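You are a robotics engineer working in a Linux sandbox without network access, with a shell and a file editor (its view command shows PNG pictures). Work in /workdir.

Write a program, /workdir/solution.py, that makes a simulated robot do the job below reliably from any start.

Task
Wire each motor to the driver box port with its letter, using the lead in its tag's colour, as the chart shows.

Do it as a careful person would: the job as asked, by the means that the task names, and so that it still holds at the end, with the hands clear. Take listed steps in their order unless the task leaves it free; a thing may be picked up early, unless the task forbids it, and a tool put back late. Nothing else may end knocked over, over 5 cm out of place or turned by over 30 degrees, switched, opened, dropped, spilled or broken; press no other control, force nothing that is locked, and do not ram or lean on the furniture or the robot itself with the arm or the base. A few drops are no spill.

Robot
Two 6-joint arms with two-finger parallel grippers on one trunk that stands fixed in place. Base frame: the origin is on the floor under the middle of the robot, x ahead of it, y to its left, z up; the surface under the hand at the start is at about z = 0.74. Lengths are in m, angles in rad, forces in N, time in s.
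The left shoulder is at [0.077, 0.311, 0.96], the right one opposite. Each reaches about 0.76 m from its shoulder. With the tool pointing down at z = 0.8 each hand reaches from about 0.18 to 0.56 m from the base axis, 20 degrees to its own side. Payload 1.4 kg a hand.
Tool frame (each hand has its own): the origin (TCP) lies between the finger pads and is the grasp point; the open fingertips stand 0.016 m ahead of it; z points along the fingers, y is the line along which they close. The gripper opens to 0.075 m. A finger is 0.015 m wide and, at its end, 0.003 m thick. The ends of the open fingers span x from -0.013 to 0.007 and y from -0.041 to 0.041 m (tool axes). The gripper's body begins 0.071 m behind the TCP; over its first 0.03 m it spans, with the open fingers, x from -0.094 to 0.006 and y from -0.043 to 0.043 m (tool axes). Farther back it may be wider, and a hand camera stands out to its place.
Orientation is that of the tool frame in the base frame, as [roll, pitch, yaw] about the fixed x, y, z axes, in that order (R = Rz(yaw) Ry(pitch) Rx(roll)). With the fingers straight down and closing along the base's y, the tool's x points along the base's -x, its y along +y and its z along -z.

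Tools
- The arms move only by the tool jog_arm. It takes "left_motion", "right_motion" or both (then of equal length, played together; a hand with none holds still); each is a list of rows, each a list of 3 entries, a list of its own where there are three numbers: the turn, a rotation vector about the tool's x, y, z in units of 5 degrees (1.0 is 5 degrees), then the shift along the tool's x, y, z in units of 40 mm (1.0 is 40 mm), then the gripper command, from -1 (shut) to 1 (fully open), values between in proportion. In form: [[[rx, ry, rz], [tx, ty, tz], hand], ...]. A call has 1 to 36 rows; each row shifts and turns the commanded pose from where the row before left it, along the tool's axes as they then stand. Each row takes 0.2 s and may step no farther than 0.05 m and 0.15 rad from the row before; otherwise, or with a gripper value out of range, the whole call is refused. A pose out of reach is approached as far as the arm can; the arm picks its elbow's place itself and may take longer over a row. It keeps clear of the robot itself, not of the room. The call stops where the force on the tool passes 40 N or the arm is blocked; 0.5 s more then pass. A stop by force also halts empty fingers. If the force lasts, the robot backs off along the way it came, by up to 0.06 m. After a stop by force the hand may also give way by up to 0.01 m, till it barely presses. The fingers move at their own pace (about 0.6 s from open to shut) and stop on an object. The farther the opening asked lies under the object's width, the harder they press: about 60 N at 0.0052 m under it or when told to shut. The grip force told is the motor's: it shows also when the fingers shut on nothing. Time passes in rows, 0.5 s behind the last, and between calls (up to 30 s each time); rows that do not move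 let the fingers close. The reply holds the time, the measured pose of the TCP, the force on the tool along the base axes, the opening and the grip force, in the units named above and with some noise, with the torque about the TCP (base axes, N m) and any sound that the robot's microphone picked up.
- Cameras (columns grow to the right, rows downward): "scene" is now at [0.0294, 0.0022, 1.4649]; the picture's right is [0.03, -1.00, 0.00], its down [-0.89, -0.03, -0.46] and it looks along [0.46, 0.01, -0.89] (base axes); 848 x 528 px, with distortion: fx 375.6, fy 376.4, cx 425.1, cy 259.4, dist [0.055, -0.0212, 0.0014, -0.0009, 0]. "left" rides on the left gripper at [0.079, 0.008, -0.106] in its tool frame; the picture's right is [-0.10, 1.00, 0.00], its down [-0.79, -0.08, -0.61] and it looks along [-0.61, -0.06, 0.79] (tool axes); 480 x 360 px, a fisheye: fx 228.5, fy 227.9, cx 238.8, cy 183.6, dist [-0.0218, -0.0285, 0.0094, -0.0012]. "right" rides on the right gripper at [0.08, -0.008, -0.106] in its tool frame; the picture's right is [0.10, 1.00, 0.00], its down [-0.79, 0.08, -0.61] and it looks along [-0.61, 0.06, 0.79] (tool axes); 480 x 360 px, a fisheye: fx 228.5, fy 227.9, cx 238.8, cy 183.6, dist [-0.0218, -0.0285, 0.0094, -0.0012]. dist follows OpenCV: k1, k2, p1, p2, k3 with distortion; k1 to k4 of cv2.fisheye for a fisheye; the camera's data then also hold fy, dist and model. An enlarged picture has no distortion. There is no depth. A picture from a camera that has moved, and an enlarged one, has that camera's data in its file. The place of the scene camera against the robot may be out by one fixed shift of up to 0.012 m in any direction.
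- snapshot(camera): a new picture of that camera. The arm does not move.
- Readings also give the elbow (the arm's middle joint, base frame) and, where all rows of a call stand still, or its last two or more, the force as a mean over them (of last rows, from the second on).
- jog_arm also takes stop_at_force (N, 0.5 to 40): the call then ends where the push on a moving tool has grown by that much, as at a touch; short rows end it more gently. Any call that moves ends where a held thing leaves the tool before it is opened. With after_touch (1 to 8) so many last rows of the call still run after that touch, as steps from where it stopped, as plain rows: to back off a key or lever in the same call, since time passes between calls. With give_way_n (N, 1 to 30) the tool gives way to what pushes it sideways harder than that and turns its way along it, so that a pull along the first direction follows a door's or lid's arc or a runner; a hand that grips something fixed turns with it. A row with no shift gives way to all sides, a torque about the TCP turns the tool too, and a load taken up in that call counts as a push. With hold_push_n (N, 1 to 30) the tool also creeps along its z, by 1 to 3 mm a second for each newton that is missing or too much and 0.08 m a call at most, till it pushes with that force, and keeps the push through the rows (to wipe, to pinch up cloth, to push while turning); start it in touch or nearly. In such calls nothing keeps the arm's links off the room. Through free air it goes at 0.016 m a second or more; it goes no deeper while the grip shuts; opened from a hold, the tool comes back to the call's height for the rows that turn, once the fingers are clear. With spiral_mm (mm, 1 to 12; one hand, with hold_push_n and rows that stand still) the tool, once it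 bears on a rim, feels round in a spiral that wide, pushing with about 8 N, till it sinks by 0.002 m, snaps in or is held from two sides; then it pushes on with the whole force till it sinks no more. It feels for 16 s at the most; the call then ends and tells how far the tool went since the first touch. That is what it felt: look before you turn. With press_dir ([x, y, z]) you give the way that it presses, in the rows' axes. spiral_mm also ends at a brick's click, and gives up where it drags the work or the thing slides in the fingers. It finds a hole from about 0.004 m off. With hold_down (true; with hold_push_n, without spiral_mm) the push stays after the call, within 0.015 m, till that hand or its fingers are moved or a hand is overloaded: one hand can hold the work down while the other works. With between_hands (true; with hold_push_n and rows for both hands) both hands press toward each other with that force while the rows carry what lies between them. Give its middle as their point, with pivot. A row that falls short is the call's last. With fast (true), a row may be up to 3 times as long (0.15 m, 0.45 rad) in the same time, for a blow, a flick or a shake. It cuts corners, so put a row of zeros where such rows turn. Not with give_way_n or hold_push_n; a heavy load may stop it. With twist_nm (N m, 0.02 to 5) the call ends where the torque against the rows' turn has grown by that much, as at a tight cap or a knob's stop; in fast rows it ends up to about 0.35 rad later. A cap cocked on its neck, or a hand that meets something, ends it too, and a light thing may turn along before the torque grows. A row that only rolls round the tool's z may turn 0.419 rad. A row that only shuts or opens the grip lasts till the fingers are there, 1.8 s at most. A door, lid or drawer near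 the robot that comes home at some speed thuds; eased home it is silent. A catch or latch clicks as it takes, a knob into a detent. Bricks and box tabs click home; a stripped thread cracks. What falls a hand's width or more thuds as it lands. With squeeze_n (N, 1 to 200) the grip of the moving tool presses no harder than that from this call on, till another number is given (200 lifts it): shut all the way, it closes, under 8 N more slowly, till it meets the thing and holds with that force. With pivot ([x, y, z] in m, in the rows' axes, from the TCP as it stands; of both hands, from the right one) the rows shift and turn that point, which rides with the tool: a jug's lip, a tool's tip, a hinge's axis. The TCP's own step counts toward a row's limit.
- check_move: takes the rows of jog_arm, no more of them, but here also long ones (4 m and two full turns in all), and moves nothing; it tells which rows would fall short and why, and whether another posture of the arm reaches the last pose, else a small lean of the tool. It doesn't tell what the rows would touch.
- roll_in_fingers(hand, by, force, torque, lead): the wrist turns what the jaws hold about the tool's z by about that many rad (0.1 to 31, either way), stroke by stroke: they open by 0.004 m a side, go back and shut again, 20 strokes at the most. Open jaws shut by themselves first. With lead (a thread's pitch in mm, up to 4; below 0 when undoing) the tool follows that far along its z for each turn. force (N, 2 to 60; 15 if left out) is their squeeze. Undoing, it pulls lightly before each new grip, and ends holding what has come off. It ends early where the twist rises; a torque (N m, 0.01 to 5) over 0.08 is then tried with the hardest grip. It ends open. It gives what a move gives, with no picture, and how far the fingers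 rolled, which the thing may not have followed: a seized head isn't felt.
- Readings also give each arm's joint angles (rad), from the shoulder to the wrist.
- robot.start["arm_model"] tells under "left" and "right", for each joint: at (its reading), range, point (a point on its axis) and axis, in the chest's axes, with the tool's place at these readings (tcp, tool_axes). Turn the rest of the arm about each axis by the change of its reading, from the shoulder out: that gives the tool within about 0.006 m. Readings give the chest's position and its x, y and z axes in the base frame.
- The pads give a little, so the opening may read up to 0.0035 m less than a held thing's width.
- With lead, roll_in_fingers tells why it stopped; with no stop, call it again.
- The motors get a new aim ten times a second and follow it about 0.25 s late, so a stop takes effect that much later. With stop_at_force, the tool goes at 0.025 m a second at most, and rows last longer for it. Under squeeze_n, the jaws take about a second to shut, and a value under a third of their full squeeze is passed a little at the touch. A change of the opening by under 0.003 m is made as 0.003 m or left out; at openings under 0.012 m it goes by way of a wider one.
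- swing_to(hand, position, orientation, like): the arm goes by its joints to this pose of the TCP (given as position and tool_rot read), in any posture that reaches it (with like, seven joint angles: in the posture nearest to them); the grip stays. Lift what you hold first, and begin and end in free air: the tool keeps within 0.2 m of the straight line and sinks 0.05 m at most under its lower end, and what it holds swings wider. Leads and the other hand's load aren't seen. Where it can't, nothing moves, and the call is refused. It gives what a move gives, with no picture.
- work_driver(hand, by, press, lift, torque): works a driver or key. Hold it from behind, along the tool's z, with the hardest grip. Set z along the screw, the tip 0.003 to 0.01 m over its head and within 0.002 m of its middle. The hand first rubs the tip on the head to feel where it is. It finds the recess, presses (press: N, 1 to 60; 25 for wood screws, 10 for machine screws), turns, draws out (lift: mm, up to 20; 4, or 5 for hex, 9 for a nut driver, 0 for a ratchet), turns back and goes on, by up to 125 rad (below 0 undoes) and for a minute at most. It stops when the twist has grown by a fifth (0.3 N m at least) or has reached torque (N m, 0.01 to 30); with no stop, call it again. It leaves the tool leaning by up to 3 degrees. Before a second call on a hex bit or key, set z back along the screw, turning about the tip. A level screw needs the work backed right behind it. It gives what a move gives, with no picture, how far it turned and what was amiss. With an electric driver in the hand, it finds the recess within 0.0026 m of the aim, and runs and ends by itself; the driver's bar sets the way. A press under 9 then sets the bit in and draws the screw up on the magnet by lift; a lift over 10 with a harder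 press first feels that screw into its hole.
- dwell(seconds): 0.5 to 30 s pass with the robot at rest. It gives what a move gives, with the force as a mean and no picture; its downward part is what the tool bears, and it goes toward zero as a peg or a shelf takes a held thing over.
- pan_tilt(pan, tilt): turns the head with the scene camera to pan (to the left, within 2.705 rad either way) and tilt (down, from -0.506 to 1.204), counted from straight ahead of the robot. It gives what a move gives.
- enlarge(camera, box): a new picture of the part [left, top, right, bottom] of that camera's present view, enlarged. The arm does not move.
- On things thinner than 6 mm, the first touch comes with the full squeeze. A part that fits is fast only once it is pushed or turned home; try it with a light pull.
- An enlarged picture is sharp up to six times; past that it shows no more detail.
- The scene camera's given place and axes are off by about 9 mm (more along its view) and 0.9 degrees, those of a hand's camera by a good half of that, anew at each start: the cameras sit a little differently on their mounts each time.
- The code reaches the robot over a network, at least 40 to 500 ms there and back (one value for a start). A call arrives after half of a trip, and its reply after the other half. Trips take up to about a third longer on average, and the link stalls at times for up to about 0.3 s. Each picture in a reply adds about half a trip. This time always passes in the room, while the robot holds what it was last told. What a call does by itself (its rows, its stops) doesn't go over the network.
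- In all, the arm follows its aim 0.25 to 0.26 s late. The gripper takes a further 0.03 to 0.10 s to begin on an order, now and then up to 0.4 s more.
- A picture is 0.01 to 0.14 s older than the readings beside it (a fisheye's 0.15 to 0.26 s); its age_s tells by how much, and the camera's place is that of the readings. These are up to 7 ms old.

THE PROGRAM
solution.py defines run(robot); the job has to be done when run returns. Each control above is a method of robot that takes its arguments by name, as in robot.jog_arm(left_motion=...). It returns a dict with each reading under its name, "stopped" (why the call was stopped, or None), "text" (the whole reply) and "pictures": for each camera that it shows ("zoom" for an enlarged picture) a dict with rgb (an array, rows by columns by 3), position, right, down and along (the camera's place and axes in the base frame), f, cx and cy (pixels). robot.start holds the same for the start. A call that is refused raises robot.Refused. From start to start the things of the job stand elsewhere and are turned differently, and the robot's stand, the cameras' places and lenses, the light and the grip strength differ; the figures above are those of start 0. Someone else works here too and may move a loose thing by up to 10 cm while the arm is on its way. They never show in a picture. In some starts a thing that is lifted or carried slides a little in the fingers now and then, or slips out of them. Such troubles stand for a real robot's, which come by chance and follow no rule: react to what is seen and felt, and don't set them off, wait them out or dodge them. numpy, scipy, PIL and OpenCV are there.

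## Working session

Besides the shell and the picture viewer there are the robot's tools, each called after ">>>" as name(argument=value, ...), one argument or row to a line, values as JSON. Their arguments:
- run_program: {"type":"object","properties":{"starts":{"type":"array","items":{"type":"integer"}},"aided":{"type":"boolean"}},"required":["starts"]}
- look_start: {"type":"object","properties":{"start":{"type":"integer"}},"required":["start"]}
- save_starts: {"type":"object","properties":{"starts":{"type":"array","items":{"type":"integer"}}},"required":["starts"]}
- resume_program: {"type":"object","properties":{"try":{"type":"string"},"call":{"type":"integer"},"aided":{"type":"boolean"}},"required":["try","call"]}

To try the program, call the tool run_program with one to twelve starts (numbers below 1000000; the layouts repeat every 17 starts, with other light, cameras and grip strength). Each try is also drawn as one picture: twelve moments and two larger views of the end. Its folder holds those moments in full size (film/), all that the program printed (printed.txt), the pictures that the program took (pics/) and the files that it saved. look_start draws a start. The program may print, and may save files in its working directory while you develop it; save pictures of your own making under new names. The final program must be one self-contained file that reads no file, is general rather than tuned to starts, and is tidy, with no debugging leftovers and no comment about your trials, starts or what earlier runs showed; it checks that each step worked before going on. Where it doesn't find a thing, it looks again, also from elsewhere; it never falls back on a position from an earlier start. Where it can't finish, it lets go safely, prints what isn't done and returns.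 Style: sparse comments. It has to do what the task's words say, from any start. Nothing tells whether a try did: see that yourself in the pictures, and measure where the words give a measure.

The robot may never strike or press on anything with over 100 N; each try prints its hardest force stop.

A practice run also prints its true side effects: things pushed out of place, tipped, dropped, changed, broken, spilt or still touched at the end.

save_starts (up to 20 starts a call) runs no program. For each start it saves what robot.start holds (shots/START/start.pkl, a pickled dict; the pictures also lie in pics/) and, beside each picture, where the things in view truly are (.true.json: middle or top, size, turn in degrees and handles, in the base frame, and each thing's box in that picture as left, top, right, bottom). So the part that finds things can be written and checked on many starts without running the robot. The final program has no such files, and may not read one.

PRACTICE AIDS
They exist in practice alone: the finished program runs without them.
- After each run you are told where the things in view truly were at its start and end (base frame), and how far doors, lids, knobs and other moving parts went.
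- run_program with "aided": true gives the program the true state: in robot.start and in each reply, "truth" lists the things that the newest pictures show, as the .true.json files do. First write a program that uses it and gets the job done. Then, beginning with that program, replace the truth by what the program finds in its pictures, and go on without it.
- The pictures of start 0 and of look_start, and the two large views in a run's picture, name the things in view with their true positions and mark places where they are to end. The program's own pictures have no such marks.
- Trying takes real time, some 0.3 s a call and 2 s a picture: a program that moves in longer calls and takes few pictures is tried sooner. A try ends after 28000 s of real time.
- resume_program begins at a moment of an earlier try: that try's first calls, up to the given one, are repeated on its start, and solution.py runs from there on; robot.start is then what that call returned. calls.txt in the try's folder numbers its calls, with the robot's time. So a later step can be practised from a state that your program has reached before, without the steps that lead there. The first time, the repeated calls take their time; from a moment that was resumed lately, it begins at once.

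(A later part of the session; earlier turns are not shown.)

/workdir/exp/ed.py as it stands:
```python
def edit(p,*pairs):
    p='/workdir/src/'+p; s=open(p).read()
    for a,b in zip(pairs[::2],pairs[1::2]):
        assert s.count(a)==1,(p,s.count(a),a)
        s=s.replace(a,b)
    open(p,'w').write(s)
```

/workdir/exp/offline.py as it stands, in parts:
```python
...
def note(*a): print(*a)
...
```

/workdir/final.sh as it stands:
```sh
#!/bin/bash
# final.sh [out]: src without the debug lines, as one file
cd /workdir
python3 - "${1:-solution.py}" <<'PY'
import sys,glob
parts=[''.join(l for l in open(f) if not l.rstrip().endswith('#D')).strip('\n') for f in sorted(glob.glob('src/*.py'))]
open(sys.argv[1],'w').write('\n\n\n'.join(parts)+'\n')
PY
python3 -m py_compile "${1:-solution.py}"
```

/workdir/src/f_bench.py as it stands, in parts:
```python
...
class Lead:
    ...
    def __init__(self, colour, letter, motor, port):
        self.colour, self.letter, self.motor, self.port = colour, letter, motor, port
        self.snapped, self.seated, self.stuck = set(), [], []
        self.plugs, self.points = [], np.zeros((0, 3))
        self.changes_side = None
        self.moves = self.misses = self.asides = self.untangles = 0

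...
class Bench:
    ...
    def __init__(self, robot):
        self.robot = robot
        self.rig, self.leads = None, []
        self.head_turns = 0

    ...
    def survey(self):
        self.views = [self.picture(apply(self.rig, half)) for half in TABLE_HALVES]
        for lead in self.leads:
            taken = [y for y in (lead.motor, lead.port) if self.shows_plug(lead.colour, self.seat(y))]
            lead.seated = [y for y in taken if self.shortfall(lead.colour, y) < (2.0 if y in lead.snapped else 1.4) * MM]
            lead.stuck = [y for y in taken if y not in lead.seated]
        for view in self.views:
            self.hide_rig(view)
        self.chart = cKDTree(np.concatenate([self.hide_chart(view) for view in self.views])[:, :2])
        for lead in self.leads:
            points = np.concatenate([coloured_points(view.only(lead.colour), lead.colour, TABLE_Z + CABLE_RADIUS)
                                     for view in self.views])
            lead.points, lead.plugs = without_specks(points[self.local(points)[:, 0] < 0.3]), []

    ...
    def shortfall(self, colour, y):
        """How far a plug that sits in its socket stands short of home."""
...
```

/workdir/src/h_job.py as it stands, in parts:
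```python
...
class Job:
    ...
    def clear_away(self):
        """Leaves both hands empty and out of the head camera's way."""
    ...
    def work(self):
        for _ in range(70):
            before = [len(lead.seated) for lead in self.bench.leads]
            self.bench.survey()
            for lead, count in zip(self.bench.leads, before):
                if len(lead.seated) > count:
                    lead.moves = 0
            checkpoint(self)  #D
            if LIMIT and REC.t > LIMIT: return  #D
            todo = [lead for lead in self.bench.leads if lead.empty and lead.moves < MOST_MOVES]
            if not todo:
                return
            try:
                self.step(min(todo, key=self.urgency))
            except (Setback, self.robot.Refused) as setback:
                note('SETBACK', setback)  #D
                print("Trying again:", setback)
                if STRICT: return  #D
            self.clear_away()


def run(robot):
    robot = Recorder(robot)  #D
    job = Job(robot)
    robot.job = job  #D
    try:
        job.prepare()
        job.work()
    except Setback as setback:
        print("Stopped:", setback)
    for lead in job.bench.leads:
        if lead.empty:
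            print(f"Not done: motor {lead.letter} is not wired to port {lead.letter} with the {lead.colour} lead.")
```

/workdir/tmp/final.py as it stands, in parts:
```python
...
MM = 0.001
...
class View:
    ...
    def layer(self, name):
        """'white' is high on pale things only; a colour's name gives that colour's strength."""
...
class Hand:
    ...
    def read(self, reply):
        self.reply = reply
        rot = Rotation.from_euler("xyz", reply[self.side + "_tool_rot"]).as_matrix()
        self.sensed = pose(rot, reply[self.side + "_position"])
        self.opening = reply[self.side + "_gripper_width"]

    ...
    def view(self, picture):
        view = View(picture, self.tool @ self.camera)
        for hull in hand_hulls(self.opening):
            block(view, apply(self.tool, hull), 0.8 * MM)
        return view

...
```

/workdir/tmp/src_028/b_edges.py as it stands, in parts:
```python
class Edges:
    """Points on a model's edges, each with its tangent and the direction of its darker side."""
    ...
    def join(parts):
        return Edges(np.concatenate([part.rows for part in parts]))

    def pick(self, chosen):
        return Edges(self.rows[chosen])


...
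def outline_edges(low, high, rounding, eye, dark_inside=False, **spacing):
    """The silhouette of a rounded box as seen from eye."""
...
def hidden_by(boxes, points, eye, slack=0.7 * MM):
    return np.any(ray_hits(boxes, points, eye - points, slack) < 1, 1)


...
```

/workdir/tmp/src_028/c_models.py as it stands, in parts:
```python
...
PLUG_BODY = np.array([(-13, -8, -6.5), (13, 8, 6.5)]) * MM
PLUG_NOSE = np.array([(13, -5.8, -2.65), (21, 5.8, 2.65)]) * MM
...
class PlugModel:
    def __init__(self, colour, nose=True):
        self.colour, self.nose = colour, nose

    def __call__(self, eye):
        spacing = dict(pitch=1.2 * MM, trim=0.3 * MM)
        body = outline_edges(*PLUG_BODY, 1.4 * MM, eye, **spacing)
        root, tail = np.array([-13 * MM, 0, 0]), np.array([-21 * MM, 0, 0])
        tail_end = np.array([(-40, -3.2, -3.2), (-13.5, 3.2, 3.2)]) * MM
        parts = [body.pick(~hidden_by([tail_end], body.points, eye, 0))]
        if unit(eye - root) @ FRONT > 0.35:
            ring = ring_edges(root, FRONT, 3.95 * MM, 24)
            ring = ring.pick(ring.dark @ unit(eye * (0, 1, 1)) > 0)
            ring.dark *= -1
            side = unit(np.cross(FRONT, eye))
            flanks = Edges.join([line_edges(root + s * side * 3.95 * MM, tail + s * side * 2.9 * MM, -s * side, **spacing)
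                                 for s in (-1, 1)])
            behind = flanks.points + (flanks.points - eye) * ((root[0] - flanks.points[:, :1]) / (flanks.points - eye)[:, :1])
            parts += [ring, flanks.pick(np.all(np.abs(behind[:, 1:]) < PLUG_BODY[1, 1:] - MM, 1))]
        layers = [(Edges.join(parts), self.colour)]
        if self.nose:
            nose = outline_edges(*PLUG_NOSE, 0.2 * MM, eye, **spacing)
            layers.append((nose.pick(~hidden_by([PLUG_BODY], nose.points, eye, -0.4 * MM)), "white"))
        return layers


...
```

```bash
cd /workdir; sed -n 1,117p src/b_edges.py; sed -n 164,180p src/b_edges.py; sed -n 59,88p src/c_models.py; sed -n 121,146p src/c_models.py; sed -n 12,60p src/d_scene.py
```

```text
class Edges:
    """Points on a model's edges, each with its tangent and the direction of its darker side."""

    def __init__(self, rows):
        self.rows = np.asarray(rows, float).reshape(-1, 4, 3)
        self.points, self.along, self.dark, self.facing = np.moveaxis(self.rows, 1, 0)

    @staticmethod
    def join(parts):
        return Edges(np.concatenate([part.rows for part in parts]))

    def pick(self, chosen):
        return Edges(self.rows[chosen])


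def line_edges(start, end, dark, facing=(0, 0, 0), pitch=2 * MM, trim=0.8 * MM):
    start, end = np.asarray(start, float), np.asarray(end, float)
    length = norm(end - start) - 2 * trim
    count = max(1, int(round(length / pitch))) if length > 0 else 0
    along = unit(end - start)
    return Edges([[start + along * (trim + length * (i + 0.5) / count), along, dark, facing] for i in range(count)])


def polygon_edges(corners, facing, dark_inside=True, **spacing):
    corners, facing = np.asarray(corners, float), np.asarray(facing, float)
    following = np.roll(corners, -1, 0)
    side = np.sign(np.cross(corners, following).sum(0) @ facing) * (1 if dark_inside else -1)
    return Edges.join([line_edges(a, b, side * np.cross(facing, unit(b - a)), facing, **spacing)
                       for a, b in zip(corners, following)])


def ring_edges(centre, axis, radius, count):
    """A circle that is darker outside."""
    first = unit(np.cross(axis, (0.3, 1, 0.2)))
    outward = Rotation.from_rotvec(np.outer(np.arange(count) * 2 * np.pi / count, axis)).apply(first)
    return Edges([[centre + radius * out, np.cross(axis, out), out, axis] for out in outward])


def outline_edges(low, high, rounding, eye, dark_inside=False, **spacing):
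    """The silhouette of a rounded box as seen from eye."""
    bounds = np.array([np.add(low, rounding), np.subtract(high, rounding)])
    parts = []
    for axis in range(3):
        a, b = (axis + 1) % 3, (axis + 2) % 3
        for i, j in ((0, 0), (0, 1), (1, 0), (1, 1)):
            start, corner = bounds[0].copy(), np.zeros(3)
            start[[a, b]] = bounds[i, a], bounds[j, b]
            corner[[a, b]] = 2 * i - 1, 2 * j - 1
            shown = corner * (eye - start) > rounding
            if shown[a] == shown[b]:
                continue
            end = start.copy()
            end[axis] = bounds[1, axis]
            out = unit(np.cross(end - start, eye - start))
            out *= np.sign(out @ corner)
            parts.append(line_edges(start + rounding * out, end + rounding * out, -out if dark_inside else out, **spacing))
    return Edges.join(parts) if parts else Edges([])


def ray_hits(boxes, origins, rays, slack=0.0):
    """For each ray and box (low, high): after how many of its lengths the ray enters the box, or infinity."""
    boxes, origins = np.asarray(boxes), np.asarray(origins)[..., None, :]
    rays = np.where(np.abs(rays) < 1e-9, 1e-9, rays)[:, None]
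    near, far = (boxes[:, 0] + slack - origins) / rays, (boxes[:, 1] - slack - origins) / rays
    enter, leave = np.minimum(near, far).max(2), np.maximum(near, far).min(2)
    return np.where((enter < leave) & (leave > 0), enter, np.inf)


def hidden_by(boxes, points, eye, slack=0.7 * MM):
    return np.any(ray_hits(boxes, points, eye - points, slack) < 1, 1)


class Trace:
    """A model's edges as they fall into one view."""

    def __init__(self, view, frame, edges, layer):
        rot = frame[:3, :3]
        points = apply(frame, edges.points)
        pixels = view.project(points)
        slope = np.stack([view.project(points + 1e-5 * axis) - pixels for axis in rot.T], -1) / 1e-5
        scale = np.linalg.norm(slope, axis=(1, 2)) / np.sqrt(2)
        along = np.einsum("nij,nj->ni", slope, edges.along)
        across = unit(along[:, ::-1] * (1, -1))
        darkward = np.einsum("ni,nij,nj->n", across, slope, edges.dark) / np.maximum(scale, 1e-9)
        across *= np.sign(darkward)[:, None]
        frontal = np.einsum("ni,ni->n", edges.facing @ rot.T, unit(view.eye - points))
        keep = view.sees(pixels) & (np.abs(darkward) > 0.28) & (norm(along) > 0.25 * scale)
        keep &= (frontal > 0.2) | ~edges.facing.any(1)
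        self.view, self.image, self.kept = view, view.layer(layer), keep
        self.points, self.pixels, self.scale = edges.points[keep], pixels[keep], scale[keep]
        self.along, self.across = along[keep], across[keep]
        shift = np.einsum("ni,nij->nj", self.across, slope[keep])
        self.jacobian = np.c_[shift, np.cross(self.points, shift)]

    def search(self, coarseness):
        """For each point: how far off the picture's edge lies, its contrast, and the step (pixels)."""
        step = np.maximum(0.2 * MM * self.scale, 0.4) * coarseness
        offsets = np.arange(-13, 14)
        run = unit(self.along) * np.maximum(0.4 * MM * norm(self.along), 0.6)[:, None]
        spots = (self.pixels[:, None, None] + (step[:, None] * offsets)[:, :, None, None] * self.across[:, None, None]
                 + np.arange(-2, 3)[:, None] * run[:, None, None])
        profile = sample(self.image, spots).mean(2)
        fall = -gaussian_filter1d(profile, 1.6, axis=1, order=1, mode="nearest") * 4.0
        peaks = (fall[:, 1:-1] >= fall[:, :-2]) & (fall[:, 1:-1] > fall[:, 2:])
        favour = np.exp(-0.5 * (offsets[1:-1] / 5.5) ** 2) * (np.abs(offsets[1:-1]) <= 10)
        best = np.argmax(np.sqrt(np.maximum(fall[:, 1:-1], 0)) * peaks * favour, 1) + 1
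        rows = np.arange(len(best))
        before, top, after = fall[rows, best - 1], fall[rows, best], fall[rows, best + 1]
        fraction = np.clip(0.5 * (after - before) / np.maximum(2 * top - before - after, 1e-6), -0.5, 0.5)
        return (offsets[best] + fraction) * step, np.where(best > 2, np.maximum(top, 0), 0), step


class Fit:
    def __init__(self, frame, share, support, spread):
        self.frame, self.share, self.support, self.spread = frame, share, support, spread


    before, after = view.rays([middle, middle + shifts[np.argmax(votes)]])
    return float(votes.max()), turned_about(view.eye, np.cross(before, after)) @ frame


def best_shift(view, parts, frame, shifts, blur):
    """Of the shifts (in the view's frame), the one at which the model's edges meet the most contrast."""
    votes = np.zeros(len(shifts))
    for edges, layer in parts:
        trace = Trace(view, frame, edges, layer)
        if len(trace.points):
            thin = slice(None, None, 1 + len(trace.points) // 120)
            pixels = view.project(apply(frame, trace.points[thin]) + shifts[:, None])
            slope = view.slope(layer, blur * float(np.median(trace.scale)))
            votes += np.tanh(-np.einsum("snk,nk->sn", sample(slope, pixels), trace.across[thin]) / 15).sum(1) * thin.step
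    return pose(at=shifts[np.argmax(votes)]) @ frame
class RigModel:
    """The edges of the driver box and the four motors; letters are those over the ports, once known."""

    def __init__(self, letters=""):
        parts = [polygon_edges(slot, UP, pitch=8 * MM) for slot in vent_slots()]
        for y in np.r_[PORT_Y, MOTOR_Y]:
            parts.append(polygon_edges(upright_rectangle(0, y, SOCKET_Z, 6.57 * MM, 3.56 * MM), FRONT))
        for y, side in itertools.product(PORT_Y, (-1, 1)):
            rim = upright_rectangle(0.6 * MM, y, 35.9 * MM, (10.38 + 0.58 * side) * MM, (7.46 + 0.58 * side) * MM)
            parts.append(polygon_edges(rim, FRONT, dark_inside=side > 0, pitch=3.7 * MM))
        for y in LABEL_STROKES + 0.75 * MM:
            parts.append(line_edges((0.8 * MM, y, 5 * MM), (0.8 * MM, y, 11.5 * MM), (0, -1, 0), FRONT))
        for y, letter in zip(PORT_Y, letters):
            front = [(0.3 * MM, y - 0.191 * u * MM, (49.9 + 0.191 * v) * MM) for u, v in GLYPHS[letter]]
            parts += [polygon_edges(front, FRONT, pitch=2.5 * MM), polygon_edges(top_letter(letter, y), UP, pitch=4 * MM)]
        for y in MOTOR_Y:
            parts.append(polygon_edges(level_rectangle(0.9 * MM, 11.1 * MM, y, 11.8 * MM, TAG_Z), UP, pitch=3 * MM))
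            for x, side in itertools.product((9.75 * MM, 51.4 * MM), (-1, 1)):
                parts.append(ring_edges(np.array([x, y + side * 27.05 * MM, 4.55 * MM]), UP, 3.8 * MM, 8))
        self.fixed = Edges.join(parts)

    def __call__(self, eye):
        parts = [self.fixed, outline_edges(*BOX, 2 * MM, eye, pitch=8 * MM)]
        for y in MOTOR_Y:
            parts.append(outline_edges(*at_y(SOCKET_BLOCK, y), 0.8 * MM, eye, pitch=2.5 * MM))
            parts.append(outline_edges(*at_y(MOTOR_PLATE, y), 0.5 * MM, eye, dark_inside=True, pitch=6 * MM))
        edges = Edges.join(parts)
        return [(edges.pick(~hidden_by(RIG_SOLIDS, edges.points, eye, 1.1 * MM)), "white")]


        parts.append(line_edges(point(5.5, 0.3, 14.8), point(5.5, 2, 14.8), (0, 0, -1), pitch=0.15 * MM, trim=0))
        parts.append(line_edges(point(-9, 0, 13.3), point(-15, 0, 6.6), (0, side, 0), pitch=MM))
    return Edges.join(parts)


def hand_hulls(opening):
    """Convex pieces that together enclose the fingers and the gripper's body, in the tool frame."""
    tip = [(7, 0, 16), (7, 3, 16), (-8, 0, 16), (-8, 3, 16), (7, 0, -14), (7, 8, -14), (-35, 0, -14), (-35, 8, -14)]
    base = tip[4:] + [(9, 0, -71), (9, 24, -71), (9, 26, -45), (-75, 0, -50), (-100, 0, -71), (-100, 24, -71)]
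    hulls = [(np.array(part) * MM + (0, opening / 2, 0)) * (1, side, 1) for part in (tip, base) for side in (-1, 1)]
    return hulls + [grid((-0.1, 0.012), (-0.05, 0.05), (-0.11, -0.066))]


def block(view, hull, margin):
    """Marks the part of the view that a convex body covers."""
    pairs = np.array(list(itertools.combinations(hull, 2)))
    points = np.concatenate([pairs[:, 0] + share * (pairs[:, 1] - pairs[:, 0]) for share in (0, 0.33, 0.67, 1)])
    outline = cv2.convexHull(np.clip(view.project(points), -5000, 5000).astype(np.int32))
    cv2.fillConvexPoly(view.blocked, outline, 1.0)
    width = 2 * margin * view.focal[0] / norm(np.mean(hull, 0) - view.eye) + 2
    cv2.polylines(view.blocked, [outline], True, 1.0, int(round(width)))


def corners(box):
    return grid(*np.transpose(box))


def box_candidates(view, table_z):
    """Places where the picture looks like the lid of the driver box, best first."""
    cell = 2 * MM
    fine = np.ones((320, 680), np.float32)
    for shape in vent_slots() + [top_letter("X", y) for y in PORT_Y]:
        cv2.fillPoly(fine, [np.round((np.array(shape)[:, 1::-1] - BOX[0, 1::-1]) / cell * 8).astype(np.int32)], 0.0)
    lid = cv2.GaussianBlur(cv2.resize(fine, (85, 40), interpolation=cv2.INTER_AREA), (0, 0), 1.1)[1:-1, 1:-1]
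    xs, ys = np.arange(0.2, 0.9, cell), np.arange(-0.6, 0.6, cell)
    found = []
    for yaw in np.radians(np.arange(-30, 31, 3)):
        frame = flat(0, 0, table_z, yaw)
        match = cv2.matchTemplate(top_view(view, view.layer("grey"), frame, xs, ys, BOX[1, 2]), lid, cv2.TM_CCOEFF_NORMED)
        row, column = np.unravel_index(np.argmax(match), match.shape)
        shift = (xs[row] - 1.5 * cell - BOX[0, 0], ys[column] - 1.5 * cell - BOX[0, 1], 0)
        found.append((float(match[row, column]), frame @ pose(at=shift)))
    return [frame for _, frame in sorted(found, key=lambda item: -item[0])]


def letter_scores(views, rig, near, height, y, z):
    """How much a letter that lies flat on the rig looks like each known one (either way of contrast)."""
    middle = apply(rig, (near + height / 2, y, z))
    view = min(views, key=lambda v: norm(v.project(middle) - v.size / 2))
    us, vs = np.linspace(-0.48, 0.48, 41), np.linspace(-0.09, 1.09, 50)
    patch = top_view(view, view.rgb, rig, near + height * vs, y - height * us, z)
    ground = np.median(patch[8:-8, [1, 2, 3, -4, -3, -2]].reshape(-1, 3), 0)
    ink = norm(patch - ground).astype(np.float32)
    scores = {}
    for letter, outline in GLYPHS.items():
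        glyph = np.zeros((42, 31), np.float32)
        cv2.fillPoly(glyph, [np.round((np.array(outline) * 0.415 + (15, 0)) * 16).astype(np.int32)], 1.0, shift=4)
        scores[letter] = float(cv2.matchTemplate(ink, cv2.GaussianBlur(glyph, (0, 0), 1.3), cv2.TM_CCOEFF_NORMED).max())
    return scores, ground


def best_order(scores, names):
    return max(itertools.permutations(names), key=lambda order: sum(row[name] for row, name in zip(scores, order)))


def read_labels(views, rig):
    """The ports' letters, and the letter and colour of each motor's tag, from left to right."""
    ports = [letter_scores(views, rig, 5.5 * MM, 21.7 * MM, y, BOX[1, 2])[0] for y in PORT_Y]
    tags = [letter_scores(views, rig, 1.4 * MM, 9.3 * MM, y, TAG_Z) for y in MOTOR_Y]
    tints = [{colour: colour_strength(ground, colour) / ground.max() for colour in COLOURS} for _, ground in tags]
    return best_order(ports, GLYPHS), best_order([scores for scores, _ in tags], GLYPHS), best_order(tints, COLOURS)
```

```bash
cd /workdir; cat > /tmp/e.py <<'E'
exec(open('exp/ed.py').read())
edit('b_edges.py','self.view, self.image, self.kept = view, view.layer(layer), keep','self.image = view.layer(layer)')
edit('c_models.py','''    def __init__(self, colour, nose=True):
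        self.colour, self.nose = colour, nose
''','''    def __init__(self, colour):
        self.colour = colour
''','''        layers = [(Edges.join(parts), self.colour)]
        if self.nose:
            nose = outline_edges(*PLUG_NOSE, 0.2 * MM, eye, **spacing)
            layers.append((nose.pick(~hidden_by([PLUG_BODY], nose.points, eye, -0.4 * MM)), "white"))
        return layers
''','''        nose = outline_edges(*PLUG_NOSE, 0.2 * MM, eye, **spacing)
        nose = nose.pick(~hidden_by([PLUG_BODY], nose.points, eye, -0.4 * MM))
        return [(Edges.join(parts), self.colour), (nose, "white")]
''')
edit('h_job.py','''        for _ in range(70):
            before = [len(lead.seated) for lead in self.bench.leads]
            self.bench.survey()
            for lead, count in zip(self.bench.leads, before):
                if len(lead.seated) > count:
                    lead.moves = 0
''','''        for _ in range(70):
            self.bench.survey()
''','''            except (Setback, self.robot.Refused) as setback:
                note('SETBACK', setback)  #D
''','''            except Exception as setback:
                note('SETBACK', setback, '' if isinstance(setback, Setback) else __import__('traceback').format_exc())  #D
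''','''    except Setback as setback:
        print("Stopped:", setback)
''','''    except Exception as setback:
        note('SETBACK', setback, __import__('traceback').format_exc())  #D
        print("Not done:", setback)
        job.clear_away()
''')
edit('f_bench.py','''            lead.seated = [y for y in taken if self.shortfall(lead.colour, y) < (2.0 if y in lead.snapped else 1.4) * MM]
            lead.stuck = [y for y in taken if y not in lead.seated]
''','''            home = [y for y in taken if self.shortfall(lead.colour, y) < (2.0 if y in lead.snapped else 1.4) * MM]
            if len(home) > len(lead.seated):
                lead.moves = 0
            lead.seated, lead.stuck = home, [y for y in taken if y not in home]
''')
E
python3 /tmp/e.py; grep -n "trace.view\|self.view\b" src/*.py; ./build.sh "LIMIT=1300"; cp -r src tmp/src_030
```

```text
src/e_hand.py:205:        return self.view(self.robot.snapshot(camera=self.side)["pictures"][self.side])
src/e_hand.py:212:        return self.view(self.robot.enlarge(camera=self.side, box=[int(v) for v in box])["pictures"]["zoom"])
```

>>> run_program(
  starts=[108,125,117,134,118,102,103,104,105,110,112,115],
)

```text
start 108: the program ran to its end; ended at 1259 s after 1128 calls; force stops 1, the hardest at 40 N; side effects: none; picture: runs/030_start108/film.png
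truly, at the start (base frame, m): red lead middle [0.512, -0.297, 0.744]; red plug middle [0.609, -0.266, 0.746], turned -89.0 degrees; red plug middle [0.613, -0.318, 0.746], turned -85.0 degrees; yellow lead middle [0.446, 0.399, 0.743]; yellow plug middle [0.526, 0.465, 0.746], turned -68.0 degrees; yellow plug middle [0.549, 0.409, 0.746], turned -68.0 degrees; green lead middle [0.484, -0.358, 0.744]; green plug middle [0.556, -0.432, 0.746], turned -119.0 degrees; green plug middle [0.586, -0.379, 0.747], turned -118.0 degrees; blue lead middle [0.558, 0.284, 0.743]; blue plug middle [0.664, 0.265, 0.746], turned -75.0 degrees; blue plug middle [0.649, 0.322, 0.746], turned -75.0 degrees
truly, at the end (base frame, m): red lead middle [0.451, 0.096, 0.772]; red plug middle [0.497, 0.219, 0.776], turned 92.0 degrees; red plug middle [0.496, 0.018, 0.775], turned -88.0 degrees; yellow lead middle [0.409, 0.123, 0.755]; yellow plug middle [0.497, 0.141, 0.775], turned -89.0 degrees; yellow plug middle [0.497, 0.057, 0.776], turned -91.0 degrees; green lead middle [0.39, -0.08, 0.745]; green plug middle [0.448, 0.023, 0.746], turned -5.0 degrees; green plug middle [0.429, -0.126, 0.747], turned -131.0 degrees; blue lead middle [0.418, -0.105, 0.76]; blue plug middle [0.497, -0.22, 0.776], turned -91.0 degrees; blue plug middle [0.496, -0.017, 0.776], turned -96.0 degrees
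Trying again: the fingers do not get around the blue plug
Trying again: the fingers do not get around the blue plug
Trying again: the red plug is no longer between the fingers
Trying again: the fingers do not get around the red plug
Trying again: the fingers missed the red cable
Trying again: the fingers do not get around the red plug
Trying again: the fingers do not get around the red plug
Trying again: the fingers missed the red cable
Trying again: the fingers do not get around the red plug
Trying again: the blue plug is no longer between the fingers
Trying again: the yellow plug is no longer between the fingers
Trying again: the yellow plug is no longer between the fingers
Trying again: the fingers missed the yellow cable
Trying again: the left arm did not get there: stopped in row 2 (left hand): the force on the tool passed its limit at 40 N (the readings are from after the stop); the commanded pose is now the measured one
Trying again: the red plug is held badly
Trying again: the green plug is not where it was seen
Trying again: the green plug is no longer between the fingers
Trying again: the green plug is no longer between the fingers
Trying again: the green plug is no longer between the fingers
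Trying again: the red plug is not where it was seen
Not done: motor Z is not wired to port Z with the green lead.

start 125: the program ran to its end; ended at 1346 s after 855 calls; force stops 1, the hardest at 40 N; side effects: none; picture: runs/030_start125/film.png
truly, at the start (base frame, m): red lead middle [0.512, -0.297, 0.744]; red plug middle [0.609, -0.266, 0.746], turned -89.0 degrees; red plug middle [0.613, -0.318, 0.746], turned -85.0 degrees; yellow lead middle [0.446, 0.399, 0.743]; yellow plug middle [0.526, 0.465, 0.746], turned -68.0 degrees; yellow plug middle [0.549, 0.409, 0.746], turned -68.0 degrees; green lead middle [0.484, -0.358, 0.744]; green plug middle [0.556, -0.432, 0.746], turned -119.0 degrees; green plug middle [0.586, -0.379, 0.747], turned -118.0 degrees; blue lead middle [0.558, 0.284, 0.743]; blue plug middle [0.664, 0.265, 0.746], turned -75.0 degrees; blue plug middle [0.649, 0.322, 0.746], turned -75.0 degrees
truly, at the end (base frame, m): red lead middle [0.419, 0.105, 0.757]; red plug middle [0.497, 0.22, 0.776], turned -90.0 degrees; red plug middle [0.496, 0.019, 0.773], turned -89.0 degrees; yellow lead middle [0.423, 0.057, 0.767]; yellow plug middle [0.497, 0.141, 0.776], turned -88.0 degrees; yellow plug middle [0.495, 0.057, 0.776], turned -90.0 degrees; green lead middle [0.401, -0.098, 0.757]; green plug middle [0.497, -0.142, 0.776], turned -90.0 degrees; green plug middle [0.497, -0.057, 0.776], turned -90.0 degrees; blue lead middle [0.404, 0.01, 0.755]; blue plug middle [0.415, -0.105, 0.749], turned -150.0 degrees; blue plug middle [0.497, -0.019, 0.776], turned -91.0 degrees
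Trying again: the left arm did not get there: stopped in row 20 (left hand): the force on the tool passed its limit at 40 N (the readings are from after the stop); the commanded pose is now the measured one
Trying again: the fingers do not get around the blue plug
Trying again: the blue plug is no longer between the fingers
Trying again: the blue plug is no longer between the fingers
Trying again: the fingers do not get around the red plug
Trying again: the fingers do not get around the red plug
Not done: motor X is not wired to port X with the red lead.
Not done: motor Y is not wired to port Y with the yellow lead.
Not done: motor E is not wired to port E with the blue lead.

start 117: the program ran to its end; ended at 483 s after 444 calls; force stops 0; side effects: none; picture: runs/030_start117/film.png
truly, at the start (base frame, m): red lead middle [0.537, -0.317, 0.744]; red plug middle [0.613, -0.248, 0.746], turned -64.0 degrees; red plug middle [0.639, -0.302, 0.746], turned -64.0 degrees; yellow lead middle [0.436, 0.363, 0.743]; yellow plug middle [0.54, 0.366, 0.746], turned -105.0 degrees; yellow plug middle [0.524, 0.308, 0.746], turned -105.0 degrees; green lead middle [0.485, -0.355, 0.743]; green plug middle [0.586, -0.373, 0.746], turned -83.0 degrees; green plug middle [0.579, -0.313, 0.746], turned -83.0 degrees; blue lead middle [0.566, 0.351, 0.745]; blue plug middle [0.667, 0.321, 0.746], turned -84.0 degrees; blue plug middle [0.66, 0.381, 0.746], turned -84.0 degrees
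truly, at the end (base frame, m): red lead middle [0.412, 0.119, 0.759]; red plug middle [0.497, 0.22, 0.776], turned -90.0 degrees; red plug middle [0.497, 0.019, 0.776], turned -90.0 degrees; yellow lead middle [0.4, 0.098, 0.759]; yellow plug middle [0.497, 0.142, 0.776], turned -90.0 degrees; yellow plug middle [0.497, 0.057, 0.776], turned -90.0 degrees; green lead middle [0.4, -0.099, 0.759]; green plug middle [0.497, -0.142, 0.776], turned -90.0 degrees; green plug middle [0.497, -0.057, 0.776], turned -90.0 degrees; blue lead middle [0.412, -0.116, 0.757]; blue plug middle [0.497, -0.22, 0.776], turned -90.0 degrees; blue plug middle [0.497, -0.019, 0.776], turned -89.0 degrees

start 134: the program ran to its end; ended at 564 s after 463 calls; force stops 0; side effects: none; picture: runs/030_start134/film.png
truly, at the start (base frame, m): red lead middle [0.537, -0.317, 0.744]; red plug middle [0.613, -0.248, 0.746], turned -64.0 degrees; red plug middle [0.639, -0.302, 0.746], turned -64.0 degrees; yellow lead middle [0.436, 0.363, 0.743]; yellow plug middle [0.54, 0.366, 0.746], turned -105.0 degrees; yellow plug middle [0.524, 0.308, 0.746], turned -105.0 degrees; green lead middle [0.485, -0.355, 0.743]; green plug middle [0.586, -0.373, 0.746], turned -83.0 degrees; green plug middle [0.579, -0.313, 0.746], turned -83.0 degrees; blue lead middle [0.566, 0.351, 0.745]; blue plug middle [0.667, 0.321, 0.746], turned -84.0 degrees; blue plug middle [0.66, 0.381, 0.746], turned -84.0 degrees
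truly, at the end (base frame, m): red lead middle [0.412, 0.119, 0.759]; red plug middle [0.497, 0.22, 0.776], turned -90.0 degrees; red plug middle [0.497, 0.019, 0.776], turned -91.0 degrees; yellow lead middle [0.4, 0.097, 0.759]; yellow plug middle [0.497, 0.142, 0.776], turned -89.0 degrees; yellow plug middle [0.497, 0.057, 0.776], turned -90.0 degrees; green lead middle [0.4, -0.099, 0.758]; green plug middle [0.497, -0.142, 0.776], turned -91.0 degrees; green plug middle [0.497, -0.057, 0.776], turned -90.0 degrees; blue lead middle [0.411, -0.116, 0.757]; blue plug middle [0.497, -0.22, 0.776], turned -92.0 degrees; blue plug middle [0.497, -0.02, 0.776], turned -89.0 degrees

start 118: the program ran to its end; ended at 698 s after 667 calls; force stops 0; side effects: none; picture: runs/030_start118/film.png
truly, at the start (base frame, m): red lead middle [0.499, -0.329, 0.744]; red plug middle [0.607, -0.307, 0.746], turned -116.0 degrees; red plug middle [0.58, -0.361, 0.746], turned -116.0 degrees; yellow lead middle [0.362, 0.322, 0.744]; yellow plug middle [0.464, 0.32, 0.746], turned -108.0 degrees; yellow plug middle [0.448, 0.263, 0.747], turned -110.0 degrees; green lead middle [0.485, -0.4, 0.743]; green plug middle [0.559, -0.472, 0.746], turned -118.0 degrees; green plug middle [0.586, -0.419, 0.746], turned -118.0 degrees; blue lead middle [0.431, 0.287, 0.743]; blue plug middle [0.535, 0.286, 0.746], turned -108.0 degrees
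truly, at the end (base frame, m): red lead middle [0.365, 0.058, 0.762]; red plug middle [0.447, 0.17, 0.776], turned -90.0 degrees; red plug middle [0.447, -0.031, 0.776], turned -91.0 degrees; yellow lead middle [0.35, 0.049, 0.758]; yellow plug middle [0.447, 0.092, 0.776], turned -90.0 degrees; yellow plug middle [0.447, 0.007, 0.776], turned -90.0 degrees; green lead middle [0.35, -0.148, 0.759]; green plug middle [0.447, -0.192, 0.776], turned -90.0 degrees; green plug middle [0.447, -0.107, 0.776], turned -91.0 degrees; blue lead middle [0.362, -0.17, 0.758]; blue plug middle [0.446, -0.27, 0.776], turned -91.0 degrees; blue plug middle [0.447, -0.069, 0.776], turned -89.0 degrees
Trying again: the yellow plug did not go into its socket

start 102: the program ran to its end; ended at 414 s after 415 calls; force stops 0; side effects: none; picture: runs/030_start102/film.png
truly, at the start (base frame, m): red lead middle [0.499, -0.289, 0.743]; red plug middle [0.603, -0.268, 0.746], turned -101.0 degrees; red plug middle [0.591, -0.327, 0.746], turned -101.0 degrees; yellow lead middle [0.294, 0.44, 0.743]; yellow plug middle [0.398, 0.441, 0.746], turned -106.0 degrees; yellow plug middle [0.381, 0.383, 0.746], turned -106.0 degrees; green lead middle [0.346, -0.424, 0.743]; green plug middle [0.449, -0.434, 0.746], turned -79.0 degrees; green plug middle [0.437, -0.376, 0.746], turned -79.0 degrees; blue lead middle [0.473, 0.343, 0.743]; blue plug middle [0.576, 0.326, 0.746], turned -116.0 degrees
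truly, at the end (base frame, m): red lead middle [0.362, 0.116, 0.759]; red plug middle [0.447, 0.22, 0.776], turned -90.0 degrees; red plug middle [0.447, 0.019, 0.776], turned -90.0 degrees; yellow lead middle [0.35, 0.099, 0.759]; yellow plug middle [0.447, 0.142, 0.776], turned -90.0 degrees; yellow plug middle [0.447, 0.057, 0.776], turned -90.0 degrees; green lead middle [0.35, -0.099, 0.759]; green plug middle [0.447, -0.142, 0.776], turned -90.0 degrees; green plug middle [0.447, -0.057, 0.776], turned -90.0 degrees; blue lead middle [0.362, -0.119, 0.759]; blue plug middle [0.447, -0.22, 0.776], turned -90.0 degrees; blue plug middle [0.447, -0.019, 0.776], turned -90.0 degrees

start 103: the program ran to its end; ended at 373 s after 371 calls; force stops 2, the hardest at 40 N; side effects: none; picture: runs/030_start103/film.png
truly, at the start (base frame, m): red lead middle [0.463, -0.404, 0.743]; red plug middle [0.565, -0.389, 0.746], turned -65.0 degrees; yellow lead middle [0.264, 0.36, 0.742]; yellow plug middle [0.356, 0.408, 0.746], turned -79.0 degrees; yellow plug middle [0.367, 0.349, 0.746], turned -79.0 degrees; green lead middle [0.306, -0.51, 0.743]; green plug middle [0.409, -0.5, 0.746], turned -68.0 degrees; green plug middle [0.386, -0.444, 0.747], turned -68.0 degrees; blue lead middle [0.46, 0.27, 0.743]; blue plug middle [0.564, 0.264, 0.746], turned -76.0 degrees; blue plug middle [0.55, 0.322, 0.746], turned -76.0 degrees
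truly, at the end (base frame, m): red lead middle [0.362, 0.069, 0.759]; red plug middle [0.447, 0.17, 0.776], turned -90.0 degrees; red plug middle [0.447, -0.031, 0.776], turned -92.0 degrees; yellow lead middle [0.35, 0.05, 0.759]; yellow plug middle [0.447, 0.092, 0.776], turned -90.0 degrees; yellow plug middle [0.447, 0.007, 0.776], turned -90.0 degrees; green lead middle [0.35, -0.149, 0.759]; green plug middle [0.447, -0.192, 0.776], turned -90.0 degrees; green plug middle [0.447, -0.107, 0.776], turned -90.0 degrees; blue lead middle [0.36, -0.168, 0.759]; blue plug middle [0.446, -0.269, 0.776], turned -95.0 degrees; blue plug middle [0.447, -0.07, 0.776], turned -89.0 degrees
Trying again: the right arm did not get there: stopped in row 19 (right hand): the force on the tool passed its limit at 40 N (the readings are from after the stop); the commanded pose is now the measured one
Trying again: the left arm did not get there: stopped in row 1 (left hand): the force on the tool passed its limit at 40 N (the readings are from after the stop); the commanded pose is now the measured one

start 104: the program ran to its end; ended at 584 s after 431 calls; force stops 0; side effects: none; picture: runs/030_start104/film.png
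truly, at the start (base frame, m): red lead middle [0.566, -0.311, 0.743]; red plug middle [0.669, -0.287, 0.746], turned -127.0 degrees; red plug middle [0.632, -0.335, 0.746], turned -127.0 degrees; yellow lead middle [0.421, 0.391, 0.743]; yellow plug middle [0.522, 0.414, 0.746], turned -94.0 degrees; yellow plug middle [0.518, 0.354, 0.746], turned -94.0 degrees; green lead middle [0.365, -0.513, 0.743]; green plug middle [0.463, -0.478, 0.746], turned -53.0 degrees; green plug middle [0.427, -0.43, 0.746], turned -53.0 degrees; blue lead middle [0.398, 0.274, 0.743]; blue plug middle [0.497, 0.245, 0.746], turned -89.0 degrees; blue plug middle [0.497, 0.305, 0.746], turned -89.0 degrees
truly, at the end (base frame, m): red lead middle [0.367, 0.056, 0.759]; red plug middle [0.447, 0.17, 0.776], turned -90.0 degrees; red plug middle [0.447, -0.031, 0.775], turned -90.0 degrees; yellow lead middle [0.35, 0.049, 0.759]; yellow plug middle [0.447, 0.092, 0.776], turned -90.0 degrees; yellow plug middle [0.447, 0.007, 0.776], turned -90.0 degrees; green lead middle [0.35, -0.15, 0.759]; green plug middle [0.447, -0.192, 0.776], turned -90.0 degrees; green plug middle [0.447, -0.107, 0.776], turned -90.0 degrees; blue lead middle [0.362, -0.17, 0.758]; blue plug middle [0.447, -0.27, 0.776], turned -90.0 degrees; blue plug middle [0.447, -0.069, 0.776], turned -89.0 degrees

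start 105: the program ran to its end; ended at 393 s after 368 calls; force stops 0; side effects: none; picture: runs/030_start105/film.png
truly, at the start (base frame, m): red lead middle [0.491, -0.382, 0.743]; red plug middle [0.597, -0.38, 0.746], turned -109.0 degrees; red plug middle [0.577, -0.437, 0.746], turned -109.0 degrees; yellow lead middle [0.421, 0.331, 0.743]; yellow plug middle [0.517, 0.37, 0.746], turned -85.0 degrees; yellow plug middle [0.522, 0.31, 0.746], turned -85.0 degrees; green lead middle [0.406, -0.524, 0.743]; green plug middle [0.508, -0.537, 0.746], turned -81.0 degrees; green plug middle [0.498, -0.478, 0.746], turned -81.0 degrees; blue lead middle [0.562, 0.197, 0.743]; blue plug middle [0.623, 0.11, 0.746], turned -120.0 degrees; blue plug middle [0.654, 0.161, 0.746], turned -120.0 degrees
truly, at the end (base frame, m): red lead middle [0.412, 0.016, 0.759]; red plug middle [0.497, 0.119, 0.776], turned -89.0 degrees; red plug middle [0.497, -0.081, 0.776], turned -91.0 degrees; yellow lead middle [0.4, -0.002, 0.759]; yellow plug middle [0.497, 0.042, 0.776], turned -89.0 degrees; yellow plug middle [0.497, -0.044, 0.776], turned -89.0 degrees; green lead middle [0.4, -0.199, 0.759]; green plug middle [0.497, -0.242, 0.776], turned -91.0 degrees; green plug middle [0.497, -0.157, 0.776], turned -90.0 degrees; blue lead middle [0.413, -0.214, 0.759]; blue plug middle [0.497, -0.32, 0.776], turned -90.0 degrees; blue plug middle [0.497, -0.119, 0.776], turned -90.0 degrees

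start 110: the program ran to its end; ended at 392 s after 355 calls; force stops 0; side effects: none; picture: runs/030_start110/film.png
truly, at the start (base frame, m): red lead middle [0.395, -0.217, 0.743]; red plug middle [0.493, -0.183, 0.746], turned -87.0 degrees; red plug middle [0.496, -0.243, 0.746], turned -87.0 degrees; yellow lead middle [0.443, 0.468, 0.743]; yellow plug middle [0.512, 0.545, 0.746], turned -59.0 degrees; yellow plug middle [0.544, 0.494, 0.746], turned -59.0 degrees; green lead middle [0.357, -0.35, 0.743]; green plug middle [0.452, -0.389, 0.746], turned -95.0 degrees; green plug middle [0.458, -0.329, 0.746], turned -95.0 degrees; blue lead middle [0.583, 0.383, 0.743]; blue plug middle [0.689, 0.382, 0.746], turned -69.0 degrees; blue plug middle [0.667, 0.438, 0.746], turned -69.0 degrees
truly, at the end (base frame, m): red lead middle [0.362, 0.219, 0.759]; red plug middle [0.447, 0.32, 0.776], turned -90.0 degrees; red plug middle [0.447, 0.119, 0.776], turned -91.0 degrees; yellow lead middle [0.35, 0.2, 0.759]; yellow plug middle [0.447, 0.242, 0.776], turned -90.0 degrees; yellow plug middle [0.447, 0.157, 0.776], turned -89.0 degrees; green lead middle [0.35, 0.001, 0.759]; green plug middle [0.447, -0.042, 0.776], turned -90.0 degrees; green plug middle [0.447, 0.043, 0.776], turned -91.0 degrees; blue lead middle [0.36, -0.015, 0.759]; blue plug middle [0.445, -0.119, 0.776], turned -94.0 degrees; blue plug middle [0.447, 0.081, 0.776], turned -89.0 degrees

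start 112: the program ran to its end; ended at 956 s after 620 calls; force stops 0; side effects: none; picture: runs/030_start112/film.png
truly, at the start (base frame, m): red lead middle [0.567, -0.348, 0.743]; red plug middle [0.663, -0.306, 0.746], turned -119.0 degrees; red plug middle [0.633, -0.358, 0.746], turned -119.0 degrees; yellow lead middle [0.41, 0.277, 0.743]; yellow plug middle [0.493, 0.341, 0.746], turned -70.0 degrees; yellow plug middle [0.514, 0.284, 0.746], turned -70.0 degrees; green lead middle [0.464, -0.456, 0.743]; green plug middle [0.522, -0.541, 0.746], turned -129.0 degrees; green plug middle [0.56, -0.494, 0.746], turned -129.0 degrees; blue lead middle [0.511, 0.161, 0.744]; blue plug middle [0.563, 0.072, 0.746], turned -88.0 degrees; blue plug middle [0.561, 0.132, 0.746], turned -88.0 degrees
truly, at the end (base frame, m): red lead middle [0.37, 0.011, 0.758]; red plug middle [0.447, 0.12, 0.776], turned -90.0 degrees; red plug middle [0.447, -0.081, 0.776], turned -92.0 degrees; yellow lead middle [0.35, 0.002, 0.759]; yellow plug middle [0.447, 0.042, 0.776], turned -90.0 degrees; yellow plug middle [0.447, -0.043, 0.776], turned -90.0 degrees; green lead middle [0.35, -0.2, 0.759]; green plug middle [0.447, -0.242, 0.776], turned -90.0 degrees; green plug middle [0.447, -0.157, 0.776], turned -91.0 degrees; blue lead middle [0.437, 0.09, 0.769]; blue plug middle [0.422, 0.242, 0.75], turned 66.0 degrees; blue plug middle [0.376, -0.066, 0.751], turned 179.0 degrees
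Trying again: the blue lead is out of sight or reach
Trying again: the blue lead is out of sight or reach
Trying again: the blue lead is out of sight or reach
Trying again: the blue lead is out of sight or reach
Trying again: the blue lead is out of sight or reach
Trying again: the fingers missed the blue cable
Trying again: the blue lead is out of sight or reach
Trying again: the blue lead is out of sight or reach
Trying again: the blue lead is out of sight or reach
Trying again: the blue lead is out of sight or reach
Trying again: the blue lead is out of sight or reach
Trying again: the blue lead is out of sight or reach
Trying again: the blue lead is out of sight or reach
Trying again: the blue lead is out of sight or reach
Not done: motor E is not wired to port E with the blue lead.

start 115: the program ran to its end; ended at 1313 s after 1025 calls; force stops 0; side effects: none; picture: runs/030_start115/film.png
truly, at the start (base frame, m): red lead middle [0.447, -0.259, 0.744]; red plug middle [0.554, -0.269, 0.746], turned -120.0 degrees; red plug middle [0.523, -0.321, 0.746], turned -120.0 degrees; yellow lead middle [0.373, 0.372, 0.743]; yellow plug middle [0.476, 0.377, 0.746], turned -104.0 degrees; yellow plug middle [0.461, 0.319, 0.746], turned -104.0 degrees; green lead middle [0.425, -0.487, 0.743]; green plug middle [0.526, -0.465, 0.746], turned -61.0 degrees; green plug middle [0.497, -0.413, 0.746], turned -61.0 degrees; blue lead middle [0.591, 0.332, 0.743]; blue plug middle [0.683, 0.283, 0.746], turned -101.0 degrees; blue plug middle [0.695, 0.342, 0.746], turned -101.0 degrees
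truly, at the end (base frame, m): red lead middle [0.362, 0.112, 0.763]; red plug middle [0.447, 0.219, 0.776], turned -88.0 degrees; red plug middle [0.447, 0.019, 0.776], turned -91.0 degrees; yellow lead middle [0.35, 0.101, 0.758]; yellow plug middle [0.447, 0.142, 0.776], turned -91.0 degrees; yellow plug middle [0.444, 0.057, 0.776], turned -90.0 degrees; green lead middle [0.35, -0.099, 0.759]; green plug middle [0.447, -0.142, 0.776], turned -90.0 degrees; green plug middle [0.447, -0.057, 0.776], turned -90.0 degrees; blue lead middle [0.362, -0.117, 0.759]; blue plug middle [0.446, -0.22, 0.776], turned -91.0 degrees; blue plug middle [0.447, -0.019, 0.776], turned -89.0 degrees
Trying again: the yellow plug did not go into its socket
Trying again: the yellow plug did not go into its socket
Trying again: the fingers missed the red cable
Not done: motor Y is not wired to port Y with the yellow lead.
```

```bash
cd /workdir; N=30 python3 exp/brief.py 030_start115 | cut -c1-260
```

```text
030_start115 
#17 18s TOW red r  (-56,-218,-171°)>(-142,-364,-120°)
#31 38s CARRY red r None (-11,-267,15°)>(-80,79,45°)
#47 60s CARRY red r 0.019 (-52,-162,-42°)>(-58,19,0°) t(-1,-1) 11N:-2/-6 15N:2S/0
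#85 102s CARRY blue l None (222,283,-11°)>(-80,-79,-45°)
#102 126s TOW blue r  (-142,82,-94°)>(-180,50,-78°)
#116 150s CARRY blue l -0.019 (-44,177,39°)>(-58,-19,0°) t(0,0) 11N:-1S/-2
#150 186s CARRY yellow l 0.057 (-115,112,-53°)>(-58,57,0°) t(0,0) 11N:-3/-14 t(2,-1) 11N:-2/-15 t(3,-1) 11N:-2/-15 t(-1,1) 11N:-1/-14 t(-1,0) 11N:-4/-13 t(0,1) 11N:-3/-15 !!293 the yellow plug did not go into its socket 
#300 316s CARRY yellow l 0.057 (-83,59,-4°)>(-58,57,0°) t(0,0) 11N:-5/-19 t(2,-1) 11N:-2/-3 15N:0/-2 19N:1/-1 23N:1/-1/-2/-17 t(-1,-2) 11N:-6/-17 t(0,0) 11N:-2/-18 t(-1,0) 11N:-5/-18 t(1,-1) 11N:-2/-14 !!453 the yellow plug did no
#460 470s CARRY yellow l 0.057 (-69,59,-12°)>(-58,57,0°) t(0,0) 11N:-2/-5 15N:1S/-1
#497 510s CARRY yellow l 0.1420 (-50,163,22°)>(-58,142,0°) t(-1,0) 11N:-1S/-2
#529 542s TOW red l  (-86,72,-148°)>(-125,106,-178°) !!537 the fingers missed the red cable  short yellow 0.057 [-2.8  0.  -0. 
#544 563s CARRY yellow l 0.057 (-17,57,0°)>(-17,57,0°) t(0,0) 11N:0/-1 15N:0/-1 19N:1/-1 23N:0/-1/-1/-3 short yellow 0.057 [-2.5  0.  -0. 
#578 617s CARRY yellow l 0.057 (-17,57,0°)>(-17,57,0°) t(0,0) 11N:1/0 15N:1/0 19N:2/0 23N:1/0/-1/-2 short yellow 0.057 [-2.3  0.3 -0. 
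#606 667s CARRY yellow l 0.057 (-17,57,0°)>(-17,57,0°) t(-1,0) 11N:1/0 15N:1/0 19N:2/0 23N:2/0/-1/-2 short yellow 0.057 [-1.8  0.4 -0. 
#634 717s CARRY yellow l 0.057 (-17,57,0°)>(-17,57,0°) t(-1,0) 11N:2/0 15N:2/0 19N:1/0 23N:2/0/0/-2 short yellow 0.057 [-2.   0.2 -0. 
#662 767s CARRY yellow l 0.057 (-17,57,0°)>(-17,57,0°) t(0,0) 11N:2/1 15N:2/0 19N:2/0 23N:1/1/0/-2 short yellow 0.057 [-2.5  0.3 -0. 
#690 818s CARRY yellow l 0.057 (-17,57,0°)>(-17,57,0°) t(-1,0) 11N:1/0 15N:2/0 19N:1/0 23N:2/0/0/-2 short yellow 0.057 [-1.9  0.4 -0. 
#718 868s CARRY yellow l 0.057 (-17,57,0°)>(-17,57,0°) t(0,0) 11N:1/0 15N:2/1 19N:3/1 23N:3/1/0/-2 short yellow 0.057 [-2.6  0.6 -0. 
#746 918s CARRY yellow l 0.057 (-17,57,0°)>(-17,57,0°) t(0,0) 11N:1/0 15N:1/0 19N:1/0 23N:1/0/-1/-2 short yellow 0.057 [-1.7  0.5 -0. 
#775 969s CARRY red l 0.22 (-46,112,29°)>(-58,220,0°) t(1,-1) 11N:-9/-10 15N:-10/-10 19N:-9/-10 23N:-10/-10/-22 t(0,-1) 11N:-8/-9 15N:-8/-10 19N:-7/-8 23N:-7/-8/-23 t(1,-1) 11N:-6/-7 15N:-5/-6 19N:-4/-4 23N:-1S/-2 short yellow 0.0
#864 1096s CARRY blue r -0.22 (-71,-85,17°)>(-58,-220,0°) t(-1,-1) 11N:0S/-1 short yellow 0.057 [-1.9  0.8 -0. 
#896 1129s CARRY green r -0.057 (37,-413,29°)>(-58,-57,0°) t(0,0) 11N:-3/-4 15N:2S/1 short yellow 0.057 [-2.   0.8 -0. 
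#932 1170s CARRY green r -0.142 (-101,-259,-64°)>(-58,-142,0°) t(0,0) 11N:-4/-5 15N:0S/-1 short yellow 0.057 [-2.   0.8 -0. 
#968 1210s CARRY yellow l 0.057 (-17,57,0°)>(-17,57,0°) t(-1,0) 11N:1/-1 15N:0/-1 19N:0/-1 23N:0/-1/-2/-3 short yellow 0.057 [-2.1  0.6 -0. 
#997 1262s CARRY yellow l 0.057 (-17,57,0°)>(-17,57,0°) t(-1,0) 11N:1/0 15N:1/0 19N:1/0 23N:2/0/-1/-2 short yellow 0.057 [-2.4  0.5 -0. 
#1025 1313s 
```

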